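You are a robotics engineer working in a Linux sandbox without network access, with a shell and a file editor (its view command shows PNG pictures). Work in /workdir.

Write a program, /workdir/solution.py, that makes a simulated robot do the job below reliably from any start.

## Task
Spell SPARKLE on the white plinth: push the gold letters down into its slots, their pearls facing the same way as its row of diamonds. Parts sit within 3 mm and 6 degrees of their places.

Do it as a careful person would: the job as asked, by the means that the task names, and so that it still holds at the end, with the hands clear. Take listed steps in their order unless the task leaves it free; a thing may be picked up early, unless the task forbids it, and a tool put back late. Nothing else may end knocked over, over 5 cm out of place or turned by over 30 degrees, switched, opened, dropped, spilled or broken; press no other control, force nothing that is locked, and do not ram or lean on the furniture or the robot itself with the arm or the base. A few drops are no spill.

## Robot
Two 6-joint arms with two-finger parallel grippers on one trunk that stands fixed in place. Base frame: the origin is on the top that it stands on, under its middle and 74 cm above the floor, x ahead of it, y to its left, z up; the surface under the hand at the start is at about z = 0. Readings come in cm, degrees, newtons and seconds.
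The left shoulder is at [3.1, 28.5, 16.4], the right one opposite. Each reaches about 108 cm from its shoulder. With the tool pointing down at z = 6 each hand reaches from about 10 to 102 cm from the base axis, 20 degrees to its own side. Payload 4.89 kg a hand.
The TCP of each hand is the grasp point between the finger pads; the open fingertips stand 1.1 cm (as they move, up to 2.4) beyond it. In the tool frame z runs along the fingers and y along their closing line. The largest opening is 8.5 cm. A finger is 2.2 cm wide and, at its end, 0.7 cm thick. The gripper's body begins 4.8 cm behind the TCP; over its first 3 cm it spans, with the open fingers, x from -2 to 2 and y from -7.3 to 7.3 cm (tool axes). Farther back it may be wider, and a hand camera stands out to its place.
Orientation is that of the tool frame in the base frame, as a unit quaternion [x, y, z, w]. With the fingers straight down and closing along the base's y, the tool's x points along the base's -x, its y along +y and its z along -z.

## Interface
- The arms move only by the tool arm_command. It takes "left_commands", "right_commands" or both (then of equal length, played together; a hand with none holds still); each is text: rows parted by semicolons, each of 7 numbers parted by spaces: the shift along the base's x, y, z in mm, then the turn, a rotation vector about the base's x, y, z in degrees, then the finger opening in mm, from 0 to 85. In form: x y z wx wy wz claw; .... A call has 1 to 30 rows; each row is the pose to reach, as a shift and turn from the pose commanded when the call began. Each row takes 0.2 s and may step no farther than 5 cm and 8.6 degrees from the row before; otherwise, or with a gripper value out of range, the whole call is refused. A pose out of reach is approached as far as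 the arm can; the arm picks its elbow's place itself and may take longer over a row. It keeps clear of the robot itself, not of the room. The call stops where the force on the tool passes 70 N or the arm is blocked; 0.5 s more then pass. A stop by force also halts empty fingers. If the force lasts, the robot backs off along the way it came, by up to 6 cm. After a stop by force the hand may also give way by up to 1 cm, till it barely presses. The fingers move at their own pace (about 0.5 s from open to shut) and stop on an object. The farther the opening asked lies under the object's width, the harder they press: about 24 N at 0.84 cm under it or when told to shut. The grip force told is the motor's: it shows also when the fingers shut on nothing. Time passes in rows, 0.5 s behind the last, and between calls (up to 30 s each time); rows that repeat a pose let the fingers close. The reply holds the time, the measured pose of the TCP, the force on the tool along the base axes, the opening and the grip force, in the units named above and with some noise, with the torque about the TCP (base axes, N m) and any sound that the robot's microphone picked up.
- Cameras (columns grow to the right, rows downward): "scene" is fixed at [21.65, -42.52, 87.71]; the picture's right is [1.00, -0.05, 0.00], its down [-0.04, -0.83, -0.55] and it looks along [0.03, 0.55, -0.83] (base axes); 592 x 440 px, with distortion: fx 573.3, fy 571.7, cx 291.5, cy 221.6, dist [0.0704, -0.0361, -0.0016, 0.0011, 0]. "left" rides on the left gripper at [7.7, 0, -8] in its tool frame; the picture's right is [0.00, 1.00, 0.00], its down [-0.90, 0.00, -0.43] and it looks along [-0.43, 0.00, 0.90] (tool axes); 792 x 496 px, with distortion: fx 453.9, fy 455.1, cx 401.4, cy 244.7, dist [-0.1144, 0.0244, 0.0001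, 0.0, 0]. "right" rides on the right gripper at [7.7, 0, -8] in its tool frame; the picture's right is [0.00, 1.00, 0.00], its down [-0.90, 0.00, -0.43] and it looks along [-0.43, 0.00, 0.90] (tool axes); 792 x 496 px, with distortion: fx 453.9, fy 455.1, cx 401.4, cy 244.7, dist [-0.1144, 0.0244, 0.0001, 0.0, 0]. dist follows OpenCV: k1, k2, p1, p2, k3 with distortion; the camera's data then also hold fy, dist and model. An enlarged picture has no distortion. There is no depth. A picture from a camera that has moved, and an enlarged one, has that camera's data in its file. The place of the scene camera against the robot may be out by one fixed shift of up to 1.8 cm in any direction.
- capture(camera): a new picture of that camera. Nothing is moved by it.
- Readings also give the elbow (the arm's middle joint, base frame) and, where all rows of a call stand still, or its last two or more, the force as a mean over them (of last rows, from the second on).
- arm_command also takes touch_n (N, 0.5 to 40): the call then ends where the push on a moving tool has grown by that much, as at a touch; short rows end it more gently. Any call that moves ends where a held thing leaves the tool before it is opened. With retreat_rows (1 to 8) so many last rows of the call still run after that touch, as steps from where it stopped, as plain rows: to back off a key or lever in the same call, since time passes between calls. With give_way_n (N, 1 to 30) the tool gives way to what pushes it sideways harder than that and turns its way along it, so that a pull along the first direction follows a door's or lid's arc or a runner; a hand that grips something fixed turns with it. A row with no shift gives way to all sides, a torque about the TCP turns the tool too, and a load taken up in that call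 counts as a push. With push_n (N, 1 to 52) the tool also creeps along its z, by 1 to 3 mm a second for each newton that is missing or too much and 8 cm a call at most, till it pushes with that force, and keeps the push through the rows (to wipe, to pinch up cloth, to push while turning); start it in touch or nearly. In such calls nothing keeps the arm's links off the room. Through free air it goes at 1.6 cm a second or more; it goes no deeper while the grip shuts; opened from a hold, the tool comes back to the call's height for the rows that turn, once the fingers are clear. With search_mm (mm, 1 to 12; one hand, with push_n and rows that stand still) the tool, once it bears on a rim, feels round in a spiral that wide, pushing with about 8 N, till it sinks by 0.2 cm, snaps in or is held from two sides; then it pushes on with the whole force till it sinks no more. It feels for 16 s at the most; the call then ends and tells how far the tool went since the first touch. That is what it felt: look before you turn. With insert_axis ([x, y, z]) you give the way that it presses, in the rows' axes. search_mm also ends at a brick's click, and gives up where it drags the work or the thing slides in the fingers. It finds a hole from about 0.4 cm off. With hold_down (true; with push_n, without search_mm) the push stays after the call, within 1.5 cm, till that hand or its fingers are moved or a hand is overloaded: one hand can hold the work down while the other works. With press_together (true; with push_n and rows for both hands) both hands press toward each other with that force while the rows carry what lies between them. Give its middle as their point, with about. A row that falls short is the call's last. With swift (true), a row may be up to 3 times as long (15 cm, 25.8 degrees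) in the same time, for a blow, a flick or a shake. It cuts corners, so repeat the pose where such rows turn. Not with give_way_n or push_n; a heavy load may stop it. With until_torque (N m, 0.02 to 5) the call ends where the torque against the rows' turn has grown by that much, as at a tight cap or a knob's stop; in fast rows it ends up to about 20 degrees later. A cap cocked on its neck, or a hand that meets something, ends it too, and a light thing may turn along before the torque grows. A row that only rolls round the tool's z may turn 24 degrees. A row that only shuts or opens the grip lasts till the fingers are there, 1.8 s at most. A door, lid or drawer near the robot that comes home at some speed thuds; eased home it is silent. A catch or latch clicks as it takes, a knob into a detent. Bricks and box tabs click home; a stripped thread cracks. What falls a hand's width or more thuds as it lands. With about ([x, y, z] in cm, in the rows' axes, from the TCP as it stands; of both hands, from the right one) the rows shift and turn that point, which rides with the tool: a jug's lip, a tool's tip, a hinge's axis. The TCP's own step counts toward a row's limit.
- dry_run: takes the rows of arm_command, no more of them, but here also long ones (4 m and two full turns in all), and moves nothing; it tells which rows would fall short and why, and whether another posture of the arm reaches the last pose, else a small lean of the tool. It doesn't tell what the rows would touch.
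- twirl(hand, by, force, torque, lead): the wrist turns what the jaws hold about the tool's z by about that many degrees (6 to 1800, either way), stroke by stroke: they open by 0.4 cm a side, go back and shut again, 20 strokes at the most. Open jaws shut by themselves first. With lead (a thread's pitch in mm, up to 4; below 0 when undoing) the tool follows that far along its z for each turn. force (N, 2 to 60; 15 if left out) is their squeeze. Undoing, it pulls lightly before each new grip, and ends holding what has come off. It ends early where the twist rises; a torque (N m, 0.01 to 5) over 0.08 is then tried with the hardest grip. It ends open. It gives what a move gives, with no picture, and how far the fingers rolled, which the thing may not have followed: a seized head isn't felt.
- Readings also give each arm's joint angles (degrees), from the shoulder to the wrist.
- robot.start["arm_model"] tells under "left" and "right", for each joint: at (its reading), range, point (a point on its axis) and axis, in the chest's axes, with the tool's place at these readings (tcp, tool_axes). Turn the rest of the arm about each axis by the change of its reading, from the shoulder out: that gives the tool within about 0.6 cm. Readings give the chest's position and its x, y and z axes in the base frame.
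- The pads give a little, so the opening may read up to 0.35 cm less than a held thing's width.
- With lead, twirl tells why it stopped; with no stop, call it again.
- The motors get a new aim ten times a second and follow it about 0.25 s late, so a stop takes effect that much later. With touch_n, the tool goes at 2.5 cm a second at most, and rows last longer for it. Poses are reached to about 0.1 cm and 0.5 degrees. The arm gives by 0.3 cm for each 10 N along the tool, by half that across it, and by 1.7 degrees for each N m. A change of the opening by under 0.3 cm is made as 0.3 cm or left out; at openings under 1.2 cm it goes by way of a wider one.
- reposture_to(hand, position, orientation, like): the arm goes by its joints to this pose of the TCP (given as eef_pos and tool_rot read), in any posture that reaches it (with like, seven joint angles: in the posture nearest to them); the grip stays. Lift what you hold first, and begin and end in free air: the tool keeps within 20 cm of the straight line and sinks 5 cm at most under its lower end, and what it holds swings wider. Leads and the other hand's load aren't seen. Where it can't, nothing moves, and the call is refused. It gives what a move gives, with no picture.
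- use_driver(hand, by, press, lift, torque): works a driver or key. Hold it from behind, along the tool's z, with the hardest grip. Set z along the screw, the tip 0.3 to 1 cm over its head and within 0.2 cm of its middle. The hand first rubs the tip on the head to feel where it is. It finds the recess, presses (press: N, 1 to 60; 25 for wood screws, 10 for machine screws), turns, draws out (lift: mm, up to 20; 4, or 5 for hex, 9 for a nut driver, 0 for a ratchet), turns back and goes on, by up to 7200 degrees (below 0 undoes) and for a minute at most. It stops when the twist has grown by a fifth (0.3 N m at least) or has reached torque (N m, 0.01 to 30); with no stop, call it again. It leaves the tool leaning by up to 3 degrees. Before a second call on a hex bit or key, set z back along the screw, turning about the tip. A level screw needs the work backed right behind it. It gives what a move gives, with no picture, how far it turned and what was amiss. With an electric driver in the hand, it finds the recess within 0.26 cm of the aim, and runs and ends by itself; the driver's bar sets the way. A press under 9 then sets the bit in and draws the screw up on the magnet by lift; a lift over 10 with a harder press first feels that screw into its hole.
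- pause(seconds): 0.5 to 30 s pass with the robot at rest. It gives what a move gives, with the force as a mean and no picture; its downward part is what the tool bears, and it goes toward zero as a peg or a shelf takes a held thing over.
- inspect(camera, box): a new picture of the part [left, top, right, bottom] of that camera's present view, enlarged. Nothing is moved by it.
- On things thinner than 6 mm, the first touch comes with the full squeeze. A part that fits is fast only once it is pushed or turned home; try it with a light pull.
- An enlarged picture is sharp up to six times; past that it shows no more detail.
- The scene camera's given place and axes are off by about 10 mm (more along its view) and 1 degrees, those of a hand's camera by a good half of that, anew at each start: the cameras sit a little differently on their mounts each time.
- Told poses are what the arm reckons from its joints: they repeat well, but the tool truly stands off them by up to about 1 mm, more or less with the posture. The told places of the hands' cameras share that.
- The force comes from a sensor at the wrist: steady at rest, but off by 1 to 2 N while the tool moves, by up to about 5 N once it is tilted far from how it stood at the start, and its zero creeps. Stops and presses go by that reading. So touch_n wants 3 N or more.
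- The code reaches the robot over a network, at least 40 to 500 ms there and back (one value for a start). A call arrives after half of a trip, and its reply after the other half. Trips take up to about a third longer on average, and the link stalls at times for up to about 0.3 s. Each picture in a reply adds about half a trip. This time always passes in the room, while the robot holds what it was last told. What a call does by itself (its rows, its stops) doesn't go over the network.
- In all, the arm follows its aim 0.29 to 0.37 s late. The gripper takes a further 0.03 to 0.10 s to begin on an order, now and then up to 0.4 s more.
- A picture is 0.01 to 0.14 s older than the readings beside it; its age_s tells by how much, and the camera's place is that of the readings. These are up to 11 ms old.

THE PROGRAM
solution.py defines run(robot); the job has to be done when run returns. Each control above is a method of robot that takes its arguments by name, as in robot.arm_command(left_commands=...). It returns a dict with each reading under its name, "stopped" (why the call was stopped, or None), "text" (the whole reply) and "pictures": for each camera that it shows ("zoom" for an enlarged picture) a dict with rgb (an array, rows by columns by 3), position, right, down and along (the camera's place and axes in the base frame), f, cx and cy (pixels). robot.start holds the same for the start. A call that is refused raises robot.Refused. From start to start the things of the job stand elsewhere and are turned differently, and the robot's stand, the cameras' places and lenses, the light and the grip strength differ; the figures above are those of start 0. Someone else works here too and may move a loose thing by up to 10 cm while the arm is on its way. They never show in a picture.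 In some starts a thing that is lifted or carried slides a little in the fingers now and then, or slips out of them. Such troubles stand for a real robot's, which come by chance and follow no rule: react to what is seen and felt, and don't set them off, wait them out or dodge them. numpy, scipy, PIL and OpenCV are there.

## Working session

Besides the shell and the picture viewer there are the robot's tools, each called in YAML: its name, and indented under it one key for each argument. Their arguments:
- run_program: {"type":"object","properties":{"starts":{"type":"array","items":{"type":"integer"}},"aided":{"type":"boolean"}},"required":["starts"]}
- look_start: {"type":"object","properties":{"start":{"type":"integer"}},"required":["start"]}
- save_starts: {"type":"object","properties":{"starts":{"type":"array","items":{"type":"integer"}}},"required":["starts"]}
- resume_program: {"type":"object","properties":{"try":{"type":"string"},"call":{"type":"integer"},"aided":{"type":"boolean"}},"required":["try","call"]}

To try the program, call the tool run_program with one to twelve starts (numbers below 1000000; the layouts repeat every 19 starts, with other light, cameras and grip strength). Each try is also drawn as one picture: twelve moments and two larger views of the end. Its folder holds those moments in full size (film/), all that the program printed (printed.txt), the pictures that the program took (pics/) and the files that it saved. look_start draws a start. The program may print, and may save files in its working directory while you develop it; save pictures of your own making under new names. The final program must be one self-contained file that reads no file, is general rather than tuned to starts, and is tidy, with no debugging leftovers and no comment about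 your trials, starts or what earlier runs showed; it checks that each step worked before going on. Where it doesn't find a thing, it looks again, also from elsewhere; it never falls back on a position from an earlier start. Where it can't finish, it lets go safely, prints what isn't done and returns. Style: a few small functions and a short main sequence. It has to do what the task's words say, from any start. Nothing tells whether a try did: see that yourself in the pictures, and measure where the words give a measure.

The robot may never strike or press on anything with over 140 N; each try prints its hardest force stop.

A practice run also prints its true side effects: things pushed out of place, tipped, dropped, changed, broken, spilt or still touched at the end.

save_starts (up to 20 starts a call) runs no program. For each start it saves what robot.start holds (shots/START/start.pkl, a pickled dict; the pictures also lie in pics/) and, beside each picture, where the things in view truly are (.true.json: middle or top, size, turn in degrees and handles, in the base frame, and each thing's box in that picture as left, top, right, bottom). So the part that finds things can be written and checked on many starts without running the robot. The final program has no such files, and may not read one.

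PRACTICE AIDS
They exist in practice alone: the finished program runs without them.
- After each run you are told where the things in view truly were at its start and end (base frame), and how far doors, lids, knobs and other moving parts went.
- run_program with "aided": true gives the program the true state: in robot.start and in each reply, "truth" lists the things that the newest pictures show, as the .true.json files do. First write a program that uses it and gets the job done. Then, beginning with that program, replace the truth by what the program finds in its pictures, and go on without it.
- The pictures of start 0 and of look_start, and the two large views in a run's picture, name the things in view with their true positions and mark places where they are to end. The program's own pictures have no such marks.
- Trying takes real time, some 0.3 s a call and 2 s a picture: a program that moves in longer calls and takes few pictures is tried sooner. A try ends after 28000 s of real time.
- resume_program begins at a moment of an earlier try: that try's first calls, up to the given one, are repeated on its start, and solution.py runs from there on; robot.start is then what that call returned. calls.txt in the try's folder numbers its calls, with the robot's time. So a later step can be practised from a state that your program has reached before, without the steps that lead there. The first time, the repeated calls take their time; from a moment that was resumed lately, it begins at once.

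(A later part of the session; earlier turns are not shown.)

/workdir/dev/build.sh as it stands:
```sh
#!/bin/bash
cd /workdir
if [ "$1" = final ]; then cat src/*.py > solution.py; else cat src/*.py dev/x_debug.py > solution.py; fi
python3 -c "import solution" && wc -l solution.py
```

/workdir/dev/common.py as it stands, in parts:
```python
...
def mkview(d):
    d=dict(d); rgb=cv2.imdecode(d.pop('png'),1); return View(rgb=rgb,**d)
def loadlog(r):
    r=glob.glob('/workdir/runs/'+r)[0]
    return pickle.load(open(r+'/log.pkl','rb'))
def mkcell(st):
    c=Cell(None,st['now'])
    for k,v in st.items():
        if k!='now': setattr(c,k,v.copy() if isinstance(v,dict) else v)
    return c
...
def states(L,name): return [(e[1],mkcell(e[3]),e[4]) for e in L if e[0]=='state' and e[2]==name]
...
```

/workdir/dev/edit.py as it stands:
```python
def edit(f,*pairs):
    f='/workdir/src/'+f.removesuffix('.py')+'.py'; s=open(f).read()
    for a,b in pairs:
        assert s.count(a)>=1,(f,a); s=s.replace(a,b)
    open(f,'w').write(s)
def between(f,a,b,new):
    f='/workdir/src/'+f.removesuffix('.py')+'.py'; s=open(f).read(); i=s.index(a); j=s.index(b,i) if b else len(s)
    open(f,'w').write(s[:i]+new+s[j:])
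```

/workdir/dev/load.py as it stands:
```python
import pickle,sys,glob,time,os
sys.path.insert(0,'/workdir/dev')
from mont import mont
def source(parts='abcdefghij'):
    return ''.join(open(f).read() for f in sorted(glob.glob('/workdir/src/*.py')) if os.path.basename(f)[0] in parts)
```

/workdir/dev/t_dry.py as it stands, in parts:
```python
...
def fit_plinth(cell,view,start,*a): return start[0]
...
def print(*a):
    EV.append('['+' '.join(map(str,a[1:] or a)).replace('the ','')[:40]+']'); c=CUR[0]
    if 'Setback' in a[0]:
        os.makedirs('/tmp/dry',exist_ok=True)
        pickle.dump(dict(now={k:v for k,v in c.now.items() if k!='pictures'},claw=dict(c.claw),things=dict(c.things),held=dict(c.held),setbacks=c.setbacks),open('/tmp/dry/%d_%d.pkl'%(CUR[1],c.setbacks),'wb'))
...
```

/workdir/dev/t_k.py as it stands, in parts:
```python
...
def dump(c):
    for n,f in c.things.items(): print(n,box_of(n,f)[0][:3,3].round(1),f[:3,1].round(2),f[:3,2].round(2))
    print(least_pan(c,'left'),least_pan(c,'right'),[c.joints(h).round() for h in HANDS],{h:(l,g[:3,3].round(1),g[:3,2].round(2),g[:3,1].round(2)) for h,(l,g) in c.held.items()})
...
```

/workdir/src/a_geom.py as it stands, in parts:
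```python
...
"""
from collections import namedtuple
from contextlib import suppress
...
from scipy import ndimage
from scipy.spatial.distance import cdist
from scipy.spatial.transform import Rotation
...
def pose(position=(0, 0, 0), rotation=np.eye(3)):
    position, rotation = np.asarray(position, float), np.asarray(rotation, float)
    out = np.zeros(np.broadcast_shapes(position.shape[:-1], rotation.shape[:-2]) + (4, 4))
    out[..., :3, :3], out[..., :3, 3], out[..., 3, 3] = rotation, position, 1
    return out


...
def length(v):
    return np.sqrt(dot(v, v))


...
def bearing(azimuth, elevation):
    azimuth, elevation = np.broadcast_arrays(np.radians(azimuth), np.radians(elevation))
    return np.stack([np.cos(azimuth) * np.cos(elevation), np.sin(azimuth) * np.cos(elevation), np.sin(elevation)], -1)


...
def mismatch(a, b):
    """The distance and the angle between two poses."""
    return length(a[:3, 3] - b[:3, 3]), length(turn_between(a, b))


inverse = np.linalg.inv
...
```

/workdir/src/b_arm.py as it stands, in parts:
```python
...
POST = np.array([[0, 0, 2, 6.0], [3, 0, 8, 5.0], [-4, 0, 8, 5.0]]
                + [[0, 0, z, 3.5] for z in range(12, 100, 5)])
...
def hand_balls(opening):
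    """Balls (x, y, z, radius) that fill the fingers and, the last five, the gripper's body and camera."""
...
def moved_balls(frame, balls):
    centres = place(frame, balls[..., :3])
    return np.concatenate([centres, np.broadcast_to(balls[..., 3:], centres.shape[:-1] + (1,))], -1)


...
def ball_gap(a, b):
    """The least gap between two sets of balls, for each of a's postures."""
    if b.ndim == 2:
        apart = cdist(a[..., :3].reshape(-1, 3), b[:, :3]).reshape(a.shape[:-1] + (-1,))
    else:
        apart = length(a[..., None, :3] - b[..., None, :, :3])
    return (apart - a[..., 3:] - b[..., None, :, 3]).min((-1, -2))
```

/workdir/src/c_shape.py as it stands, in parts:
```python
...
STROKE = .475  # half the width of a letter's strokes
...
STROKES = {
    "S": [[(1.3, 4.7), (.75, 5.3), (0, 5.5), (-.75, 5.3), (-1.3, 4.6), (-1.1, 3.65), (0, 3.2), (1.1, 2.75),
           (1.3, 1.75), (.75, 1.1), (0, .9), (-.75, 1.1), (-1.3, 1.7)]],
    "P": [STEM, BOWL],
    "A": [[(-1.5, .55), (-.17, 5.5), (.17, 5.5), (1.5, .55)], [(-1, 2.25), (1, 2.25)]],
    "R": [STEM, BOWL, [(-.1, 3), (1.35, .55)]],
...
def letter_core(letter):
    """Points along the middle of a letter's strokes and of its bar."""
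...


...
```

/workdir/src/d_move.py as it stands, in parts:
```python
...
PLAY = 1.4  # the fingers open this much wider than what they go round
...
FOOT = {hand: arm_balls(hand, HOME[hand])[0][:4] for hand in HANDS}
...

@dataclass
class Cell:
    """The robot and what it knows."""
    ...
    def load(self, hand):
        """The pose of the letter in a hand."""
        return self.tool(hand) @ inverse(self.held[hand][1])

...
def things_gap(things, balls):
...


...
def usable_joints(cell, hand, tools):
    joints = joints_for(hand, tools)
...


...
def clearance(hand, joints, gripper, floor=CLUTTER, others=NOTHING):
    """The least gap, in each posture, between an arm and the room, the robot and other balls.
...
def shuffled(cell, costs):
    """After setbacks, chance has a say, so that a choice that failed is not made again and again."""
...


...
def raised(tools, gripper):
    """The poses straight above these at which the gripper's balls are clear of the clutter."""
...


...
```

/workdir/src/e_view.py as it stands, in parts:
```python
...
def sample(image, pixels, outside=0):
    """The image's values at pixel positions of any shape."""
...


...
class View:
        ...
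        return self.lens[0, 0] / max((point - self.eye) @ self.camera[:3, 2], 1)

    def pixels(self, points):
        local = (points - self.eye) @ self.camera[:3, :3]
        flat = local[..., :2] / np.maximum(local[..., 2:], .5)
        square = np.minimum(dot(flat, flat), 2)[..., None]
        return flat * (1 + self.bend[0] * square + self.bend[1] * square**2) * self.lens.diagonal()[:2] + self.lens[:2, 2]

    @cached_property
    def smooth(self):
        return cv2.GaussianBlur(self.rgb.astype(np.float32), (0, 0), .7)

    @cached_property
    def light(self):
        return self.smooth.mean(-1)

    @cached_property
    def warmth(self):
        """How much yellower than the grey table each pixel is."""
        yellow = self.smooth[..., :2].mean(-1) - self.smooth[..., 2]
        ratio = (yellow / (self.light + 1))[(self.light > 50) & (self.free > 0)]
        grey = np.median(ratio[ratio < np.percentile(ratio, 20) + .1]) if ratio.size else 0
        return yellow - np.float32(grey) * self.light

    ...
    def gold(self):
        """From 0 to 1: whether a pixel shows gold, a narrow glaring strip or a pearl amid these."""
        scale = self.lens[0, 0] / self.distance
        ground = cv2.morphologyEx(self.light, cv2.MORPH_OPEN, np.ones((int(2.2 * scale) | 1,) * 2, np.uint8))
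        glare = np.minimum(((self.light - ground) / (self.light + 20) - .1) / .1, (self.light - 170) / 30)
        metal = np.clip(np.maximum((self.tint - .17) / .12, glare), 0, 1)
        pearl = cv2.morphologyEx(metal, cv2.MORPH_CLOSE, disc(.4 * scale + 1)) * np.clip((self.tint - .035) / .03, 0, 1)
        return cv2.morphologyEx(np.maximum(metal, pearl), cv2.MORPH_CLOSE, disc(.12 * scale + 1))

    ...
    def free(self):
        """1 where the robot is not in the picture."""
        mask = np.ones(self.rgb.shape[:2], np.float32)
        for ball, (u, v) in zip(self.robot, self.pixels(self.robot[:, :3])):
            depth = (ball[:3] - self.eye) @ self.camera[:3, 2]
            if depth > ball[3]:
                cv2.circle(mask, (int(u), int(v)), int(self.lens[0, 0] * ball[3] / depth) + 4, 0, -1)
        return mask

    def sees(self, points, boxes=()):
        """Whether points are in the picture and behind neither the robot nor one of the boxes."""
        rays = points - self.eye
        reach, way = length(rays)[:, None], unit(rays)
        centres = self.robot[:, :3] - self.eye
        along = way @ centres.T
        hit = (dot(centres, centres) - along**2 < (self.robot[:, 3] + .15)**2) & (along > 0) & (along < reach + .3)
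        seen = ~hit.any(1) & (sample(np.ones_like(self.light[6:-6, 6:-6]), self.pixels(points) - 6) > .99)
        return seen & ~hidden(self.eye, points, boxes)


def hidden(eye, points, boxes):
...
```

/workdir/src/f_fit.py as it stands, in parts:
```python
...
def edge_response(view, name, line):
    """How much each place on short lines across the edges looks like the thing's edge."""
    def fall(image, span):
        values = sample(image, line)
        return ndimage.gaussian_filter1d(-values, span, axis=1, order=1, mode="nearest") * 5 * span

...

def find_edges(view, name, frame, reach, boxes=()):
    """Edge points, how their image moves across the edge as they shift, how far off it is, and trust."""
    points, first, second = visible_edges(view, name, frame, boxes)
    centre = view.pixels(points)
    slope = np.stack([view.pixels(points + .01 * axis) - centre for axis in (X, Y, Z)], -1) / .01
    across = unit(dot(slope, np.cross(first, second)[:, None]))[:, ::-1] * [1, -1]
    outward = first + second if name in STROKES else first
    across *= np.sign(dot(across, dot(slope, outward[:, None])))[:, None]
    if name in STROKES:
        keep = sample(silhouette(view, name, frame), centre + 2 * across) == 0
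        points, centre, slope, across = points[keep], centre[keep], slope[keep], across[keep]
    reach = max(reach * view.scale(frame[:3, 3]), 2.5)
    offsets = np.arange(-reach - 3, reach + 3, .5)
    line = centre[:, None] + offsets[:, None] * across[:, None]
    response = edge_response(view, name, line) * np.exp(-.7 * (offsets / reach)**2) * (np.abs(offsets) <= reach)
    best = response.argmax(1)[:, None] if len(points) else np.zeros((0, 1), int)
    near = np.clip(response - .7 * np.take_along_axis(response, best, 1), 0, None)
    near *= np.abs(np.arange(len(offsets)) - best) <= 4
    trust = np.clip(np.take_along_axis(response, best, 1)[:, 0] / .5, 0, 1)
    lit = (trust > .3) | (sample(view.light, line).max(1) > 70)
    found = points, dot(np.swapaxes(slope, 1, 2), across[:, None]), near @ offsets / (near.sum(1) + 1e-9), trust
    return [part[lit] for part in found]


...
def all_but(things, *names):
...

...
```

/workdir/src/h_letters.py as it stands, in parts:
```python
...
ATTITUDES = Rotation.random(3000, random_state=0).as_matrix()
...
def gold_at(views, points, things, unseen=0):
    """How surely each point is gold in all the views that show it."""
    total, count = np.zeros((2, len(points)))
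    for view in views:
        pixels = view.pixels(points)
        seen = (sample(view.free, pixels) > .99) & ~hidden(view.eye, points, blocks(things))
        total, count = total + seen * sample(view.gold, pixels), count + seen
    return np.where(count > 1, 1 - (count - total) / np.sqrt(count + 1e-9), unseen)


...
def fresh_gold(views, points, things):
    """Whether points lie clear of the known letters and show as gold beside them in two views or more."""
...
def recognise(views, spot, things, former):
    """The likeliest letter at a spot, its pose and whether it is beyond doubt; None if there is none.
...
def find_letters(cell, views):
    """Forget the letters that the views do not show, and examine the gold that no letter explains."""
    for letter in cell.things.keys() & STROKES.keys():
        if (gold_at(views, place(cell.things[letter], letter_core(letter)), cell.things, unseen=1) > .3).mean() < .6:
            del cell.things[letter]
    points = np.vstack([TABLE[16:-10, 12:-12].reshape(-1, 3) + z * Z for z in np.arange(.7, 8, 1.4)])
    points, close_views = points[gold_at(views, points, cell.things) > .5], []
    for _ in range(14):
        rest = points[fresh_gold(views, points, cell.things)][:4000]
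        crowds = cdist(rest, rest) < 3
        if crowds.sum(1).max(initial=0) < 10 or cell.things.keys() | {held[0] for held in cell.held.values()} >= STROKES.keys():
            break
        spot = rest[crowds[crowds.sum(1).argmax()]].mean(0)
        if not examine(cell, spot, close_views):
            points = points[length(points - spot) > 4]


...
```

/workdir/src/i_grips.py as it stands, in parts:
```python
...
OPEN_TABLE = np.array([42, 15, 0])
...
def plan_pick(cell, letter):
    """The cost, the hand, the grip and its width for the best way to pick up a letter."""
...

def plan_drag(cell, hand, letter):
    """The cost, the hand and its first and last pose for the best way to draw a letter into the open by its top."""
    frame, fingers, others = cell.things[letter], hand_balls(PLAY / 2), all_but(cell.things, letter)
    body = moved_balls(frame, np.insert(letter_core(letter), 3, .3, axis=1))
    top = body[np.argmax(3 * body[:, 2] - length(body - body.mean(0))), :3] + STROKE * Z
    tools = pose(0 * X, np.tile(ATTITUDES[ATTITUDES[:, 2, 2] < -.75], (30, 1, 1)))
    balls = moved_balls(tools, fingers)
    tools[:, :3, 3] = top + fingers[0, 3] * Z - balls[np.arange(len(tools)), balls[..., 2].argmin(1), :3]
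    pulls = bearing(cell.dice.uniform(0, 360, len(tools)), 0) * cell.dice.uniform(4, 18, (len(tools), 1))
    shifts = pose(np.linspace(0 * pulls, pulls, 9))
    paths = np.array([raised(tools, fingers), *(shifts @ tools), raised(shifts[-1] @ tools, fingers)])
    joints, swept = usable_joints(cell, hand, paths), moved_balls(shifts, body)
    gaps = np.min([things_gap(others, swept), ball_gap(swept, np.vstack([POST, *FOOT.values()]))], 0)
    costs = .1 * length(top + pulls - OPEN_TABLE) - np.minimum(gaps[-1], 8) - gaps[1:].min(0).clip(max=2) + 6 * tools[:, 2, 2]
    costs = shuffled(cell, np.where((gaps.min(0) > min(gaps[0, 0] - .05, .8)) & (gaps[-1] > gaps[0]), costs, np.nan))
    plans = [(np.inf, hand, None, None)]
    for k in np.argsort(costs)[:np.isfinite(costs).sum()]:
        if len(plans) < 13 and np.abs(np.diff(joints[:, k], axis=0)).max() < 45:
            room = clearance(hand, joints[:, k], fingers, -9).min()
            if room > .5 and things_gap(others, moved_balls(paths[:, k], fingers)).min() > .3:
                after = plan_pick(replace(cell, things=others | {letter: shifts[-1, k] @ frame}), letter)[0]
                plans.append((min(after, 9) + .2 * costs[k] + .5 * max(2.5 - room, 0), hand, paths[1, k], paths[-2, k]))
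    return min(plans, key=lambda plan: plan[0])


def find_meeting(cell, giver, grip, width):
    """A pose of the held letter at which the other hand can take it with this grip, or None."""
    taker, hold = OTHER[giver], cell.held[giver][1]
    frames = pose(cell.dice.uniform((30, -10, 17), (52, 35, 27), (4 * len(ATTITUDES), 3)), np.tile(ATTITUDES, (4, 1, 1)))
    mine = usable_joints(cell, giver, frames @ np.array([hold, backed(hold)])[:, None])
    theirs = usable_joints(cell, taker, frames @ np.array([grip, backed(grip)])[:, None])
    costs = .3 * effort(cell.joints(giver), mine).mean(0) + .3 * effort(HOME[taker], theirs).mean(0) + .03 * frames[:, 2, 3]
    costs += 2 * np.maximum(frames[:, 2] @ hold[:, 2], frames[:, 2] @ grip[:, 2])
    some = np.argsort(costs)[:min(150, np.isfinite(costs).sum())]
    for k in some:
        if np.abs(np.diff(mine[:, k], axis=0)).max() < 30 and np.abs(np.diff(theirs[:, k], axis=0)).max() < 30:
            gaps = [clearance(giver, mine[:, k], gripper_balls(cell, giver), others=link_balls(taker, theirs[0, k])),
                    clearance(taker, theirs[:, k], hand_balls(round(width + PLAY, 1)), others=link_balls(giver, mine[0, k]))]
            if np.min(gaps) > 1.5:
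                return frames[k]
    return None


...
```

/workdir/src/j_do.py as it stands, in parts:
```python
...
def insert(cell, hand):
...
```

```bash
cd /workdir; cat src/j_do.py; cat dev/common.py
```

```text
# ---------------------------------------------------------------- the steps

IN_HAND = (1, .3, 1, 3, 10, 3)
MOST_STEPS, MOST_SETBACKS = 150, 20


def measure_hold(cell, hand, views):
    """Note how a letter lies in the fingers. It may have slid or turned, but only a clear sight proves a big change."""
    (letter, grip), tool, best = cell.held[hand], cell.tool(hand), None
    for angle, aside, out in product((0, -20, 20), (0, -1.5, 1.5), (0, 1.2, 2.4, -1.2)):
        start = tool @ pose((aside, 0, 1.5 + out), turn(angle * Y)) @ pose(-1.5 * Z) @ inverse(grip)
        found = fit(views, letter, start, (.8, .5, .3, .15, .1, .1), IN_HAND, boxes_but(cell.things), tool[:3, :3])
        if best is None or found.share > max(best.share + .15, .8) and found.matched > best.matched:
            best = found
        if best.share > .8:
            break
    if best.share < .55:
        raise Trouble(f"{letter} is not seen in the {hand} hand")
    cell.held[hand] = letter, inverse(best.frame) @ tool


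def close_on(cell, hand, letter, width):
    set_claw(cell, hand, 0)
    if abs(cell.opening(hand) - width) > .45:
        cell.unsure = True
        raise Trouble(f"the {hand} hand did not get a proper grip on {letter}")


def claim(cell, hand, letter):
    """A last look at a letter that is about to be moved: its pose, now no longer among the things."""
    frame = cell.things.pop(letter)
    view = take_view(cell, hand, frame[:3, 3])
    seen, share, _ = fit([view], letter, frame, (.5, .3, .15, .1), (.3, .3, 1e-4, 1e-4, 1e-4, 3), boxes_but(cell.things))
    if share < .4 or mismatch(seen, frame)[0] > .5:
        cell.unsure = True
        raise Trouble(f"{letter} is not where it was")
    return seen


def pick(cell, letter, hand, grip, width):
    frame, cell.claw[hand] = cell.things[letter], min(width + PLAY, 8.5)
    tool, gripper = frame @ grip, gripper_balls(cell, hand)
    travel(cell, hand, raised(backed(tool), gripper), then=[tool, lifted(frame, tool, gripper)])
    feel(cell, hand, backed(tool))
    frame = claim(cell, hand, letter)
    slide(cell, hand, backed(frame @ grip))
    feel(cell, hand, frame @ grip)
    close_on(cell, hand, letter, width)
    cell.held[hand] = letter, inverse(frame) @ cell.tool(hand)
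    feel(cell, hand, pose(2 * Z) @ cell.tool(hand), 15)
    withdraw(cell, hand)
    if not on_faces(grip):
        measure_hold(cell, hand, [take_view(cell, hand, cell.tool(hand)[:3, 3])])


def drag(cell, letter):
    """Draw a letter into the open under the fingertips, if there is a way to."""
    cost, hand, start, end = min((plan_drag(cell, hand, letter) for hand in HANDS), key=lambda plan: plan[0])
    if cost < np.inf:
        cell.claw[hand] = PLAY / 2
        travel(cell, hand, raised(start, gripper_balls(cell, hand)), then=[start, end])
        claim(cell, hand, letter)
        feel(cell, hand, pose(Z) @ start)
        if not slide(cell, hand, pose(-.7 * Z) @ start, .15, touch_n=4):
            slide(cell, hand, end @ inverse(start) @ cell.tool(hand), .4, push_n=4)
        slide(cell, hand, raised(cell.tool(hand), gripper_balls(cell, hand)))


def loose_letters(cell):
    return [letter for letter in WORD if letter in cell.things and letter not in seated(cell)]


def bars_arm(cell, letter):
    """Whether a letter, once seated, keeps the left arm from swinging out to the table's left."""
    return drum_gap("left", PANS[0], [cell.slot(letter)]) < 0


def left_behind(cell):
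    """The loose letters that a barred left arm could not get."""
    return [letter for letter in loose_letters(cell) if cell.things[letter][1, 3] > 28]


def fetch(cell):
    """Pick up the first letter that is easy to get, or else the least hard one. Those that will bar the arm go last."""
    plans, left = {}, left_behind(cell)
    ready = [letter for letter in loose_letters(cell) if letter in left or not (left and bars_arm(cell, letter))]
    delay = {letter: 10 * bars_arm(cell, letter) for letter in ready}
    for letter in sorted(delay, key=delay.get):
        cost, *plan = plan_pick(cell, letter)
        plans[letter] = cost + delay[letter] - min(delay.values()), *plan
        if plans[letter][0] < EASY:
            break
    letter = min(plans, key=lambda letter: plans[letter][0], default=None)
    if letter and plans[letter][0] < np.inf:
        return pick(cell, letter, *plans[letter][1:])
    cell.unsure = True
    if letter:
        drag(cell, cell.dice.choice(list(plans)))
    raise Trouble("no letter lay within the fingers' reach")


def look_at_face(cell, hand, frame, height, slant):
    """A view of the front or the back of a letter at this pose, past the other arm, or None."""
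    front, back = (towards(side * frame[:3, 1] + slant * Z) for side in (-1, 1))
    return look(cell, [hand], place(frame, [height * Z])[0], 28, lambda sides: 1.5 * np.minimum(front(sides), back(sides)), shoo=False)


def hand_over(cell, giver):
    taker, (letter, hold) = OTHER[giver], cell.held[giver]
    grip, width, frame = plan_handover(cell, giver)
    travel(cell, giver, frame @ hold)
    views = [look_at_face(cell, taker, frame, 2.4, 0)] if on_faces(hold) else []
    cell.claw[taker] = width + PLAY
    travel(cell, taker, backed(frame @ grip), shoo=False)
    measure_hold(cell, giver, [*filter(None, views), *(take_view(cell, hand, frame[:3, 3]) for hand in HANDS)])
    distance, angle = mismatch(cell.load(giver), frame)
    if distance > .6 or angle > 7:
        raise Trouble(f"{letter} has shifted in the {giver} hand")
    frame = cell.load(giver)
    slide(cell, taker, backed(frame @ grip))
    feel(cell, taker, frame @ grip)
    close_on(cell, taker, letter, width)
    cell.held = {taker: (letter, inverse(frame) @ cell.tool(taker))}
    withdraw(cell, giver)


def sight_slot(cell, hand, watched):
    """Measure the plinth and, if the other camera watches, the held letter in the same pictures. So the arms' errors drop out."""
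    letter, frame, known = cell.held[hand][0], cell.load(hand), cell.things["plinth"]
    views = [take_view(cell, camera, frame[:3, 3]) for camera in [OTHER[hand]] * watched + [hand]]
    plinth = fit_plinth(cell, views[0], [known])
    if plinth is None:
        cell.unsure = True
        raise Trouble("the plinth is not where it was")
    if watched:
        boxes = boxes_but(cell.things, "plinth") + [box_of(letter, frame)]
        own = max((fit(views[1:], "plinth", start, (.5, .3, .15, .1), (.3, .3, 1e-4, 1e-4, 1e-4, .3), boxes)
                   for start in (known, plinth)), key=lambda found: found.matched)
        if own.share > .4:
            views[0].camera, plinth = own.frame @ inverse(plinth) @ views[0].camera, own.frame
        else:
            del views[1]
    move_plinth(cell, plinth)
    if watched:
        measure_hold(cell, hand, views)


def over_slot(cell, hand, height):
    letter, grip = cell.held[hand]
    return pose(height * Z) @ cell.slot(letter) @ grip


def insertable(cell, hand):
    letter, grip = cell.held[hand]
    return np.isfinite(insert_costs(cell, hand, letter, grip[None], np.array([cell.opening(hand)]))[0])


def hover(cell, hand, slot):
    tool = slot @ cell.held[hand][1]
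    travel(cell, hand, raised(tool, gripper_balls(cell, hand)), then=[tool])


def watch(cell, hand, slot):
    """Hold the letter above a slot and aim the other camera at its front or back; False if there is no room for that."""
    with suppress(NoWay):
        hover(cell, hand, slot)
        return bool(look_at_face(cell, OTHER[hand], slot, 5, .7))
    return False


def insert(cell, hand):
    letter = cell.held[hand][0]
    watched = watch(cell, hand, cell.slot(letter))
    if not watched:
        others = sorted((cell.slot(name) for name in WORD[::2] if name != letter), key=lambda slot: length(slot[:3, 3] - OPEN_TABLE))
        if any(watch(cell, hand, slot) for slot in others):
            sight_slot(cell, hand, True)
        hover(cell, hand, cell.slot(letter))
    sight_slot(cell, hand, watched)
    if not insertable(cell, hand):
        raise Trouble(f"{letter} has turned in the {hand} hand")
    slide(cell, hand, raised(over_slot(cell, hand, 0), gripper_balls(cell, hand)))
    feel(cell, hand, over_slot(cell, hand, 2.2))
    for attempt in range(4):
        sight_slot(cell, hand, watched)
        aside = pose(cell.dice.normal(size=3) * (X + Y) * .1 * (attempt > 1))
        feel(cell, hand, aside @ over_slot(cell, hand, 1.8))
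        slide(cell, hand, aside @ over_slot(cell, hand, -.6), .15, touch_n=8)
        sight_slot(cell, hand, watched)
        distance, angle = mismatch(cell.load(hand), cell.slot(letter))
        if distance < .25 and angle < 4:
            cell.things[letter], cell.held, cell.setbacks = cell.slot(letter), {}, 0
            return withdraw(cell, hand)
        slide(cell, hand, pose((2.2 - (cell.load(hand) - cell.slot(letter))[2, 3]) * Z) @ cell.tool(hand), .5)
    raise Trouble(f"{letter} does not go into its slot")


def put_down(cell, hand):
    """Lower the held letter onto a free part of the table and let go."""
    spots = cell.dice.uniform((35, -10, 3), (55, 22, 3), (200, 3))
    spot = spots[np.minimum(things_gap(cell.things, np.insert(spots, 3, 0, axis=1)[:, None]), 12).argmax()]
    tool = pose(spot, np.diag([-1, 1, -1]))
    travel(cell, hand, raised(tool, gripper_balls(cell, hand)))
    slide(cell, hand, pose(-2 * Z) @ tool, .3, touch_n=4)
    cell.held, cell.unsure, cell.setbacks = {}, True, cell.setbacks + 1
    withdraw(cell, hand)


def side_views(cell, target, distance):
    """Views of a part of the plinth from its front and its back, their cameras placed by the plinth itself."""
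    plinth = cell.things["plinth"]
    views = [look(cell, HANDS, target + 2 * Z, distance, towards(side * plinth[:3, 1] + Z)) for side in (-1, 1)]
    for view in filter(None, views):
        seen = fit_plinth(cell, view, [plinth])
        if seen is not None:
            view.camera = plinth @ inverse(seen) @ view.camera
            yield view


def in_slot(cell, letter, views):
    slot = cell.slot(letter)
    if not views:
        return False
    frame, share, _ = fit(views, letter, slot, (.3, .15, .1), IN_HAND, boxes_but(cell.things, letter), slot[:3, :3])
    distance, angle = mismatch(frame, slot)
    return share > .5 and distance < .3 and angle < 6


def check_word(cell):
    """Look at the plinth from both sides, and closer at a doubtful letter, to see that all stand in their slots."""
    views = list(side_views(cell, cell.things["plinth"][:3, 3], 38))
    if not views:
        cell.unsure = True
        raise Trouble("the plinth is not where it was")
    for letter in WORD:
        if not (in_slot(cell, letter, views) or in_slot(cell, letter, list(side_views(cell, cell.slot(letter)[:3, 3], 28)))):
            del cell.things[letter]
            cell.unsure = True
    if cell.unsure:
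        raise Trouble("not every letter stands in its slot")


def clear_hands(cell):
    """Take each hand out of the clutter and away from the other one."""
    for hand in cell.free_hands() + list(cell.held):
        gripper, other = (moved_balls(cell.tool(h), gripper_balls(cell, h)) for h in (hand, OTHER[hand]))
        if room_gap(gripper, CLUTTER) < 0 or ball_gap(gripper, other) < 1:
            withdraw(cell, hand)


def advance(cell, stuck):
    """Take the next step; True once the word stands complete."""
    clear_hands(cell)
    holder = next(iter(cell.held), None)
    if holder and (stuck or bars_arm(cell, cell.held[holder][0]) and left_behind(cell)):
        put_down(cell, holder)
    elif cell.unsure:
        survey(cell)
    elif holder:
        (insert if insertable(cell, holder) else hand_over)(cell, holder)
    elif len(seated(cell)) < len(WORD):
        fetch(cell)
    else:
        check_word(cell)
        return True
    return False


def leave(cell):
    clear_hands(cell)
    for hand in list(cell.held):
        put_down(cell, hand)
    for hand in HANDS:
        make_way(cell, hand)


def run(robot):
    cell, done, steps_in_hand = Cell(robot, robot.start), False, 0
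    for _ in range(MOST_STEPS):
        try:
            done = advance(cell, stuck=steps_in_hand > 7)
        except (Trouble, robot.Refused, ValueError) as trouble:
            print("Setback:", trouble)
            cell.setbacks, steps_in_hand = cell.setbacks + 1, steps_in_hand + 1
        steps_in_hand = steps_in_hand + 1 if cell.held else 0
        if done or cell.setbacks > MOST_SETBACKS:
            break
    try:
        leave(cell)
    except (Trouble, robot.Refused) as trouble:
        print("Could not park the arms:", trouble)
    print(f"{WORD} stands complete." if done else f"Not done: {[letter for letter in WORD if letter not in seated(cell)]}")
from load import *
exec(source('abcdefghijk'))
def loadrun(d):
    L=pickle.load(open(d+'/log.pkl','rb')); out=[]; M=pickle.load(open(d+'/mount.pkl','rb'))
    for tag,v,tr in L:
        v=View(**v,distance=0); v.distance={'survey':48,'cal':30,'side':24,'sidez':24}.get(tag[0],22); v.camera=v.told@M[v.hand]
        if tag[0] in('near','zoom'): v.distance=length(v.eye-tr[tag[1]]['centre'])
        out.append((tag,v,tr))
    return out
def truth_blocks(tr):
    return {n:pose(np.array(t['centre'])+t['size'][2]/2*Z,turn(t['yaw']*Z)) for n,t in tr.items() if len(n)>1}
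def overlay(view,letter,frame,r=5.5,out=300):
    c=view.pixels(box_of(letter,frame)[0][:3,3]); s=out/(2*r*view.scale(frame[:3,3]))
    M=np.array([[s,0,out/2-s*c[0]],[0,s,out/2-s*c[1]]]); im=cv2.warpAffine(view.rgb[:,:,::-1],M,(out,out),flags=cv2.INTER_CUBIC)
    p,g,m,t=find_edges(view,letter,frame,.1)
    for (u,v),tt,mm in zip(view.pixels(p)@M[:,:2].T+M[:,2],t,m): cv2.circle(im,(int(u),int(v)),1,(0,255,0) if tt>.5 and abs(mm)<1.5 else (255,0,255),-1)
    return im
def mkview(d):
    d=dict(d); rgb=cv2.imdecode(d.pop('png'),1); return View(rgb=rgb,**d)
def loadlog(r):
    r=glob.glob('/workdir/runs/'+r)[0]
    return pickle.load(open(r+'/log.pkl','rb'))
def mkcell(st):
    c=Cell(None,st['now'])
    for k,v in st.items():
        if k!='now': setattr(c,k,v.copy() if isinstance(v,dict) else v)
    return c
def mosaic(views,z=0,x=(-20,85),y=(-70,110),g=.2):
    G=np.stack(np.meshgrid(np.arange(x[1],x[0],-g),np.arange(y[1],y[0],-g),[z],indexing='ij'),-1)[:,:,0]
    S=[]
    for v in views:
        p=v.pixels(G); im=sample(v.smooth,p); im[sample(v.free,p)<.99]=np.nan; S.append(im)
    import warnings; warnings.simplefilter('ignore')
    im=np.nan_to_num(np.nanmedian(S,0)).astype(np.uint8)[:,:,::-1].copy()
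    for yy in range(-60,111,10):
        u=int((y[1]-yy)/g); cv2.line(im,(u,0),(u,8),(0,255,255),1); cv2.putText(im,str(yy),(u-10,20),0,.35,(0,255,255))
    for xx in range(-10,81,10):
        u=int((x[1]-xx)/g); cv2.line(im,(0,u),(8,u),(0,255,255),1); cv2.putText(im,str(xx),(10,u+4),0,.35,(0,255,255))
    return im
import json
def layout(s):
    T={}
    for f in glob.glob(f'/workdir/shots/{s}/pics/*.true.json')+glob.glob(f'/workdir/shots/{s+19}/pics/*.true.json'):
        for t in json.load(open(f))['things']:
            T[t['name'][5].upper() if t['name'].startswith('gold') else 'plinth' if 'plinth' in t['name'] else 'stand %d'%(t['centre'][1]>15)]=t
    th=truth_blocks(T)
    for n,t in T.items():
        if len(n)>1: continue
        R=turn(t['yaw']*Z); c=np.array(t['centre'])
        if t['tilt']<5: pass
        elif c[2]<.65: R=R@turn(-92*X); c[2]=.62
        elif c[2]<.75: R=R@turn(90*X)
        else: continue
        th[n]=pose(c,R)@pose(-2.4*Z)
    return th
def why(cell,letter):
  frame=cell.things[letter]; grips,widths,c=grips_of(letter)
  for hand in HANDS:
    tools=frame@grips; wide,shut=hands_at(np.eye(4),widths+PLAY),hands_at(np.eye(4),widths)
    ok=(tools[:,2,2]<-.3)&(room_gap(moved_balls(tools,shut),0)>.12); n0=ok.sum()
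    ok&=things_gap(cell.things,moved_balls(tools,wide))>.1; n1=ok.sum()
    j=joints_for(hand,tools); ok&=np.isfinite(j[:,0]); print(letter,hand,'table',n0,'things',n1,'ik',ok.sum())
    R=[]
    for k in np.flatnonzero(ok):
        foot,upper,fore,end=arm_balls(hand,j[k]); g=moved_balls(tools[k],wide[k]); front,links=np.vstack([end,g]),np.vstack([upper,fore,end])
        o=arm_balls(OTHER[hand],HOME[hand])[0]
        gaps=[room_gap(links,8)-.5,ball_gap(np.vstack([links,g]),POST)-1,ball_gap(np.vstack([links,g]),o[:4])-1,ball_gap(g,foot)-2,ball_gap(end,foot)-2,ball_gap(front,upper)-2,ball_gap(g[-5:],fore[3:])-1]
        R.append((min(gaps),np.round(gaps,1),j[k].round(),tools[k,:3,2].round(2),widths[k].round(1),c[k].round(2),np.isfinite(joints_for(hand,np.array([backed(tools[k]),raised(backed(tools[k]),wide[k]),lifted(frame,tools[k],shut[k])]))[:,0])))
    for r in sorted(R,key=lambda r:-r[0])[:6]: print('   ',*r[1:])
def edges_pic(view,name,frame,reach=.3,boxes=(),zoom=1):
    im=cv2.resize(view.rgb[:,:,::-1],None,fx=zoom,fy=zoom,interpolation=cv2.INTER_CUBIC).copy()
    p,g,m,t=find_edges(view,name,frame,reach,boxes)
    for (u,v),tt,mm in zip((view.pixels(p)+.5)*zoom,t,m): cv2.circle(im,(int(u),int(v)),2,(0,255,0) if tt>.5 and abs(mm)<1.5 else (255,0,255),-1)
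    return im
def grid(ims,cols,path='/workdir/v/m.png'):
    h=max(i.shape[0] for i in ims); w=max(i.shape[1] for i in ims)
    ims=[np.pad(i,((0,h-i.shape[0]),(0,w-i.shape[1]),(0,0))) for i in ims]; ims+=[ims[0]*0]*(-len(ims)%cols)
    cv2.imwrite(path,np.vstack([np.hstack(ims[k:k+cols]) for k in range(0,len(ims),cols)]))
def views_of(L,calls): return [(mkview(e[3]),mkcell(e[4]),e[5]) for e in L if e[0]=='view' and e[1] in calls]
def crop_pic(view,name,frame,boxes=(),r=6,out=380):
    c=view.pixels(box_of(name,frame)[0][:3,3]); s=min(out/(2*r*view.scale(box_of(name,frame)[0][:3,3])),5)
    M=np.array([[s,0,out/2-s*c[0]],[0,s,out/2-s*c[1]]]); im=cv2.warpAffine(view.rgb[:,:,::-1],M,(out,out),flags=cv2.INTER_CUBIC)
    p,g,m,t=find_edges(view,name,frame,.1,boxes)
    for (u,v),tt,mm,gg in zip(view.pixels(p)@M[:,:2].T+M[:,2],t,m,g): cv2.circle(im,(int(u),int(v)),1,(0,255,0) if tt>.5 and abs(mm)<.7+.05*length(gg) else (255,0,255) if tt<=.5 else (0,0,255),-1)
    return im
def gaps_of(hand,joints,gripper,floor=CLUTTER,others=None):
    foot,upper,fore,end=arm_balls(hand,joints); g=moved_balls(skeleton(hand,joints)[-1],gripper); front,links=np.concatenate([end,g],-2),np.concatenate([upper,fore,end],-2)
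    o=arm_balls(OTHER[hand],HOME[hand])[0]; al=np.concatenate([links,g],-2)
    d=dict(room=room_gap(g,floor),links=room_gap(links,8)-.5,post=ball_gap(al,POST)-1,ofoot=ball_gap(al,o[:4])-1,own=ball_gap(front,np.concatenate([foot,upper],-2))-2,fore=ball_gap(g[...,-5:,:],fore[...,3:,:])-1)
    if others is not None: d['others']=ball_gap(al,others)-1
    return {k:np.round(v,1).tolist() for k,v in d.items()}
def states(L,name): return [(e[1],mkcell(e[3]),e[4]) for e in L if e[0]=='state' and e[2]==name]
def held_pose(c,h): return c.load(h)
def fake():
    def play(cell,hand,poses,**k):
        p=poses[-1]; j=joints_for(hand,p); cell.now=dict(cell.now)
        cell.now[hand+'_eef_pos']=p[:3,3]; cell.now[hand+'_tool_rot']=Rotation.from_matrix(p[:3,:3]).as_quat(); cell.now[hand+'_joint angles']=np.insert(j,2,0); cell.now['stopped']=None
        return True
    globals()['play']=play; globals()['take_view']=lambda cell,hand,target:(hand,(cell.tool(hand)@CAMERA)[:3,3]-target)
```

```bash
cd /workdir; cp -r src old/src6; cat > /tmp/e1.py <<'EOF'
import sys; sys.path.insert(0,'/workdir/dev')
from edit import *
EOF
cat dev/edit.py
cat >> /tmp/e1.py <<'EOF'
edit('a_geom',("from collections import namedtuple","from collections import deque, namedtuple"),
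 ("from scipy.spatial.distance import cdist","from scipy.spatial import KDTree\nfrom scipy.spatial.distance import cdist"))
edit('b_arm',('''    """The least gap between two sets of balls, for each of a's postures."""
    if b.ndim == 2:''','''    """The least gap between two sets of balls, for each of a's postures. Long lists are halved, to spare memory."""
    if a.ndim > 2 and len(a) > 100:
        return np.concatenate([*map(ball_gap, np.array_split(a, 2), np.array_split(b, 2) if b.ndim > 2 else (b, b))])
    if b.ndim == 2:'''))
edit('e_view',('''@dataclass
class View:''','''def smooth(image):
    return cv2.GaussianBlur(image, (0, 0), .7)


def tint(warmth, light):
    return warmth / (light + 40)


@dataclass
class View:'''),
('''    @cached_property
    def smooth(self):
        return cv2.GaussianBlur(self.rgb.astype(np.float32), (0, 0), .7)

''',''),
("return self.smooth.mean(-1)","return smooth(self.rgb.mean(-1, np.float32))"),
("yellow = self.smooth[..., :2].mean(-1) - self.smooth[..., 2]","yellow = smooth(self.rgb[..., :2].mean(-1, np.float32) - self.rgb[..., 2])"),
('''    @cached_property
    def tint(self):
        return self.warmth / (self.light + 40)

''',''),
("        scale = self.lens[0, 0] / self.distance\n","        scale, hue = self.lens[0, 0] / self.distance, tint(self.warmth, self.light)\n"),
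("(self.tint - .17)","(hue - .17)"),("(self.tint - .035)","(hue - .035)"),
('''    @cached_property
    def glare(self):
        return self.gold * np.clip((self.light - 220) / 25, 0, 1)

''',''),
("mask = np.ones(self.rgb.shape[:2], np.float32)","mask = np.ones(self.rgb.shape[:2], np.uint8)"),
('''        seen = ~hit.any(1) & (sample(np.ones_like(self.light[6:-6, 6:-6]), self.pixels(points) - 6) > .99)
        return seen & ~hidden(self.eye, points, boxes)''',
'''        pixels = self.pixels(points)
        within = ((pixels > 6) & (pixels < np.subtract(self.rgb.shape[1::-1], 7))).all(1)
        return within & ~hit.any(1) & ~hidden(self.eye, points, boxes)'''))
between('f_fit','    def fall(image, span):','def find_edges','''    def fall(values, span):
        return ndimage.gaussian_filter1d(-values, span, axis=1, order=1, mode="nearest") * 5 * span

    light = sample(view.light, line)
    if name not in STROKES:
        return fall(light, 1.5) * (1 if name == "plinth" else -1) / 60
    warmth, gold = sample(view.warmth, line), sample(view.gold, line)
    glare = gold * np.clip((light - 220) / 25, 0, 1)
    change = np.maximum(fall(warmth, 1.5), 0) + .5 * np.abs(fall(light, 1.5))
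    golden = np.max([fall(gold, 4), fall(tint(warmth, light), 4) / .3, fall(glare, 3)], 0)
    return np.minimum(change / 30, 2) * np.clip(golden, 0, 1)


''')
edit('g_find',("sample(view.free, pixels) > .99","sample(view.free, pixels) > 0"))
edit('h_letters',("sample(view.free, pixels) > .99","sample(view.free, pixels) > 0"),
("cell.things) > .5], []","cell.things) > .5], deque(maxlen=10)"),
('''        rest = points[fresh_gold(views, points, cell.things)][:4000]
        crowds = cdist(rest, rest) < 3
        if crowds.sum(1).max(initial=0) < 10 or''','''        rest = points[fresh_gold(views, points, cell.things)]
        crowds = KDTree(rest).query_ball_point(rest, 3, return_length=True)
        if crowds.max(initial=0) < 10 or'''),
("spot = rest[crowds[crowds.sum(1).argmax()]].mean(0)","spot = rest[length(rest - rest[crowds.argmax()]) < 3].mean(0)"))
between('i_grips','def plan_drag','def find_meeting','''def random_drags(cell, hand, letter):
    """Ways to draw a letter along by its top that take it off its neighbours, each as a cost, tool poses and joints."""
    fingers, others = hand_balls(PLAY / 2), all_but(cell.things, letter)
    body = moved_balls(cell.things[letter], np.insert(letter_core(letter), 3, .3, axis=1))
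    top = body[np.argmax(3 * body[:, 2] - length(body - body.mean(0))), :3] + STROKE * Z
    tools = pose(0 * X, ATTITUDES[ATTITUDES[:, 2, 2] < -.75])
    balls = moved_balls(tools, fingers)
    tools[:, :3, 3] = top + fingers[0, 3] * Z - balls[np.arange(len(tools)), balls[..., 2].argmin(1), :3]
    pulls = bearing(cell.dice.uniform(0, 360, len(tools)), 0) * cell.dice.uniform(4, 18, (len(tools), 1))
    shifts = pose(np.linspace(0 * pulls, pulls, 9))
    paths = np.array([raised(tools, fingers), *(shifts @ tools), raised(shifts[-1] @ tools, fingers)])
    joints, swept = usable_joints(cell, hand, paths), moved_balls(shifts, body)
    gaps = np.min([things_gap(others, swept), ball_gap(swept, np.vstack([POST, *FOOT.values()]))], 0)
    costs = .1 * length(top + pulls - OPEN_TABLE) - np.minimum(gaps[-1], 8) - gaps[1:].min(0).clip(max=2) + 6 * tools[:, 2, 2]
    good = (gaps.min(0) > min(gaps[0, 0] - .05, .8)) & (gaps[-1] > gaps[0]) & (np.abs(np.diff(joints, axis=0)).max((0, 2)) < 45)
    return zip(shuffled(cell, costs[good]), paths.swapaxes(0, 1)[good], joints.swapaxes(0, 1)[good])


def plan_drag(cell, hand, letter):
    """The cost, the hand and its first and last pose for the best way to draw a letter into the open."""
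    fingers, others, plans = hand_balls(PLAY / 2), all_but(cell.things, letter), [(np.inf, hand, None, None)]
    drags = [way for _ in range(30) for way in random_drags(cell, hand, letter)]
    for cost, path, joints in sorted(drags, key=lambda way: way[0]):
        room = clearance(hand, joints, fingers, -9).min()
        if room > .5 and things_gap(others, moved_balls(path, fingers)).min() > .3:
            moved = others | {letter: path[-2] @ inverse(path[1]) @ cell.things[letter]}
            after = plan_pick(replace(cell, things=moved), letter)[0]
            plans.append((min(after, 9) + .2 * cost + .5 * max(2.5 - room, 0), hand, path[1], path[-2]))
        if len(plans) > 12:
            break
    return min(plans, key=lambda plan: plan[0])


''')
EOF
python3 /tmp/e1.py; grep -n "view.free\|\.free\b" src/*.py; cd dev; timeout 500 python3 t_mem.py 022_start201 | cut -c1-150
```

```text
def edit(f,*pairs):
    f='/workdir/src/'+f.removesuffix('.py')+'.py'; s=open(f).read()
    for a,b in pairs:
        assert s.count(a)>=1,(f,a); s=s.replace(a,b)
    open(f,'w').write(s)
def between(f,a,b,new):
    f='/workdir/src/'+f.removesuffix('.py')+'.py'; s=open(f).read(); i=s.index(a); j=s.index(b,i) if b else len(s)
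    open(f,'w').write(s[:i]+new+s[j:])
src/e_view.py:60:        ratio = (yellow / (self.light + 1))[(self.light > 50) & (self.free > 0)]
src/g_find.py:16:        seen, light = sample(view.free, pixels) > 0, np.log(sample(view.light, pixels) + 10)
src/h_letters.py:15:        seen = (sample(view.free, pixels) > 0) & ~hidden(view.eye, points, blocks(things))
src/h_letters.py:30:        known = sum((silhouette(view, name, things[name]) for name in things.keys() & STROKES.keys()), 0 * view.free)
src/h_letters.py:100:        mask = silhouette(view, letter, frame) * view.free
loaded ('90296 kB', '47436 kB', '91268 kB')
log ('159612 kB', '116748 kB', '159612 kB')
156 [(3, 'survey'), (5, 'survey'), (7, 'survey'), (9, 'survey'), (11, 'survey'), (13, 'survey'), (17, 'survey'), (19, 'survey'), (21, 'survey'), (23, 
plan_view      kept   19.9 peak   25.7 MB  cpu 0.1
stands         kept    0.1 peak    8.0 MB  cpu 0.5
find_letters   kept   31.4 peak   81.5 MB  cpu 2.1
recognise      kept   18.2 peak   74.8 MB  cpu 2.9
pick S         kept    0.3 peak   23.0 MB  cpu 2.9
pick P         kept    0.2 peak   22.4 MB  cpu 3.5
pick A         kept    0.1 peak   11.0 MB  cpu 1.4
pick R         kept    0.2 peak   13.7 MB  cpu 3.1
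pick K         kept    0.2 peak   16.4 MB  cpu 1.7
pick L         kept    0.1 peak   14.6 MB  cpu 1.4
pick E         kept    0.2 peak   10.6 MB  cpu 3.1
drag           kept    0.4 peak   60.1 MB  cpu 15.8
view           kept    0.3 peak    5.5 MB  cpu 0.0
handover       kept    1.6 peak   38.3 MB  cpu 1.0
route          kept    0.0 peak   18.3 MB  cpu 0.4
route          kept    0.0 peak    0.5 MB  cpu 0.0
('290984 kB', '239260 kB', '323060 kB')
```

```bash
cd /workdir/dev; cat > t_reg.py <<'EOF'
import sys,glob,load
src=sys.argv[1]
load.source=lambda parts='':''.join(open(f).read() for f in sorted(glob.glob(src+'/*.py')))
exec(open('/workdir/dev/common.py').read())
out=[]
for r in sys.argv[3:]:
    L=loadlog(r); ex=states(L,'examine')
    for k,(c,cell,a) in enumerate(ex[:8]):
        end=ex[k+1][0] if k+1<len(ex) else c+20
        cv=[mkview(e[3]) for e in L if e[0]=='view' and e[2][-1:]==('examine',) and c<e[1]<=end][-3:]
        if len(cv)==3: out.append((r,c,recognise(cv,a[0],cell.things,None)))
    for e in [e for e in L if e[0]=='view' and e[2][-1:]==('sight_slot',)][::8]:
        cell=mkcell(e[4]); out.append((r,e[1],('plinth',fit_plinth(cell,mkview(e[3]),[cell.things['plinth']]),True)))
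pickle.dump(out,open(sys.argv[2],'wb'))
EOF
R="022_start195 022_start198 022_start200 021_start113"
timeout 550 python3 t_reg.py /workdir/old/src6 /tmp/o.pkl $R & timeout 550 python3 t_reg.py /workdir/src /tmp/n.pkl $R; wait
python3 - <<'EOF'
exec(open('/workdir/dev/common.py').read())
for (r,c,a),(_,_,b) in zip(pickle.load(open('/tmp/o.pkl','rb')),pickle.load(open('/tmp/n.pkl','rb'))):
    if a is None or b is None or a[1] is None or b[1] is None: print(r,c,a and (a[0],a[1] is None),b and (b[0],b[1] is None)); continue
    print(r,c,a[0],b[0],a[2],b[2],np.round(mismatch(a[1],b[1]),3))
EOF
```

```text
022_start195 56 K K True True [0.005 0.105]
022_start195 64 S S True True [0.009 0.139]
022_start195 70 T T True True [0.008 0.097]
022_start195 95 plinth plinth True True [0. 0.]
022_start195 123 plinth plinth True True [0.    0.001]
022_start195 157 plinth plinth True True [0. 0.]
022_start195 222 plinth plinth True True [0. 0.]
022_start195 264 plinth plinth True True [0.    0.001]
022_start195 305 plinth plinth True True [0. 0.]
022_start198 56 S S True True [0.002 0.03 ]
022_start198 62 R R True True [0.    0.004]
022_start198 68 K K True True [0.007 0.096]
022_start198 104 plinth plinth True True [0. 0.]
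022_start198 144 plinth plinth True True [0.    0.001]
022_start198 171 plinth plinth True True [0. 0.]
022_start198 234 plinth plinth True True [0.001 0.002]
022_start198 263 plinth plinth True True [0.    0.001]
022_start198 290 plinth plinth True True [0. 0.]
022_start200 53 R R True True [0.    0.001]
022_start200 59 E E True True [0.004 0.109]
022_start200 98 plinth plinth True True [0. 0.]
022_start200 138 plinth plinth True True [0.    0.001]
022_start200 165 plinth plinth True True [0.    0.002]
022_start200 229 plinth plinth True True [0.    0.001]
022_start200 258 plinth plinth True True [0. 0.]
022_start200 297 plinth plinth True True [0. 0.]
021_start113 53 K K True True [0.01  0.461]
021_start113 59 E E True True [0.    0.005]
021_start113 65 P P False False [0.    0.005]
021_start113 73 R R False False [0.    0.003]
021_start113 97 plinth plinth True True [0. 0.]
021_start113 126 plinth plinth True True [0. 0.]
021_start113 154 plinth plinth True True [0. 0.]
021_start113 217 plinth plinth True True [0. 0.]
021_start113 246 plinth plinth True True [0.    0.001]
021_start113 284 plinth plinth True True [0. 0.]
```

```bash
cd /workdir/dev; (timeout 560 python3 t_dry.py 0 1 2 3 4 5 6 7 8 9 > /tmp/d1.txt 2>&1 &  timeout 560 python3 t_dry.py 10 11 12 13 14 15 16 17 18 > /tmp/d2.txt 2>&1; wait); cat /tmp/d1.txt /tmp/d2.txt
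```

```text
0 survey | S:r ins-r | P:l ins-l | A:l ins-l | K:l ins-l | L:l ins-l | R:r pass ins-l | E:l pass ins-r check2 [SPARKLE stands complete.] cpu 12
1 survey | S:r ins-r | P:r ins-r | R:r pass ins-l | K:l pass ins-r | L:l ins-l | E:l pass ins-r | A:l pass ins-r check2 [SPARKLE stands complete.] cpu 9
2 survey | P:r pass ins-l | A:l pass ins-r | R:r pass ins-l | L:r pass ins-l | E:l ins-l | K:l pass ins-r | S:r pass ins-l check2 [SPARKLE stands complete.] cpu 9
3 survey | S:r pass ins-l | P:r pass ins-l | A:l pass ins-r | R:r pass ins-l | K:l ins-l | L:l ins-l | E:l ins-l check2 [SPARKLE stands complete.] cpu 8
4 survey | S:r pass ins-l | P:l ins-l | A:l ins-l | R:r pass ins-l | K:l ins-l | L:l pass ins-r | E:l pass ins-r check2 [SPARKLE stands complete.] cpu 8
5 survey | S:l ins-l | P:l ins-l | R:r ins-r | K:l pass ins-r | L:l pass ins-r | E:l pass ins-r | A:l pass ins-r check2 [SPARKLE stands complete.] cpu 11
6 survey | S:r ins-r | P:r pass ins-l | A:l ins-l | R:r pass ins-l | K:l ins-l | L:l ins-l | E:l ins-l check2 [SPARKLE stands complete.] cpu 8
7 survey | S:l ins-l | P:r pass ins-l | R:l pass ins-r | K:l pass ins-r | L:r ins-r | E:l ins-l SHOVE [no letter lay within fingers' reach] survey respawn A[10. 61.] | A:l pass pass ins-l check2 [SPARKLE stands complete.] cpu 14
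8 survey | S:r pass ins-l | P:r pass ins-l | A:l ins-l | R:r pass ins-l | K:l pass ins-r | L:l ins-l | E:l ins-l check2 [SPARKLE stands complete.] cpu 8
9 survey | A:l ins-l | R:r pass ins-l | L:l ins-l | E:l ins-l | K:l pass ins-r | S:r pass ins-l | P:r pass ins-l check2 [SPARKLE stands complete.] cpu 8
10 survey | S:r pass ins-l | P:r pass ins-l | A:l ins-l | R:r pass ins-l | K:l pass ins-r | L:l ins-l | E:l pass ins-r check2 [SPARKLE stands complete.] cpu 13
11 survey | S:l ins-l | P:r ins-r | A:l pass ins-r | R:r pass ins-l | K:l ins-l | L:r pass ins-l | E:l pass ins-r check2 [SPARKLE stands complete.] cpu 9
12 survey | P:r pass ins-l | A:l pass ins-r | R:r pass ins-l | K:l ins-l | L:r ins-r | E:l pass ins-r | S:l pass ins-r check2 [SPARKLE stands complete.] cpu 9
13 survey | P:r pass ins-l | A:l pass ins-r | K:l ins-l | L:r ins-r | E:l ins-l | R:r pass ins-l | S:r pass ins-l check2 [SPARKLE stands complete.] cpu 13
14 survey | S:l ins-l | R:r pass ins-l | K:l pass ins-r nowatch | L:r pass ins-l | E:l pass ins-r | P:l pass ins-r SHOVE [no letter lay within fingers' reach] survey respawn A[19. 32.] | A:r pass ins-l check2 [SPARKLE stands complete.] cpu 30
15 survey | R:l ins-l | K:l pass ins-r | L:l ins-l | E:l pass ins-r SHOVE [no letter lay within fingers' reach] survey respawn A[37. 38.] | A:l pass ins-r | S:r ins-r | P:l pass ins-r check2 [SPARKLE stands complete.] cpu 14
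16 survey | S:r pass ins-l | A:l pass ins-r | R:r ins-r | K:l ins-l | L:r ins-r | P:l pass ins-r | E:l ins-l check2 [SPARKLE stands complete.] cpu 10
17 survey | R:l ins-l | K:l ins-l | L:r pass ins-l | E:l ins-l | A:l pass pass ins-l | S:r ins-r | P:r ins-r check2 [SPARKLE stands complete.] cpu 9
18 survey | P:l ins-l | A:l ins-l | R:r ins-r | K:l pass ins-r | L:l pass ins-r | E:l ins-l | S:r pass ins-l check2 [SPARKLE stands complete.] cpu 8
```

```bash
cd /workdir; dev/build.sh; (while sleep 20; do echo $(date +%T) $(free -m | awk 'NR==2{print $3}') $(ps -eo rss,comm --sort=-rss | awk '/python/{printf "%d ",$1/1024}'); done > /tmp/mem.txt 2>&1 &) ; echo ok
```

```text
1799 solution.py
ok
```

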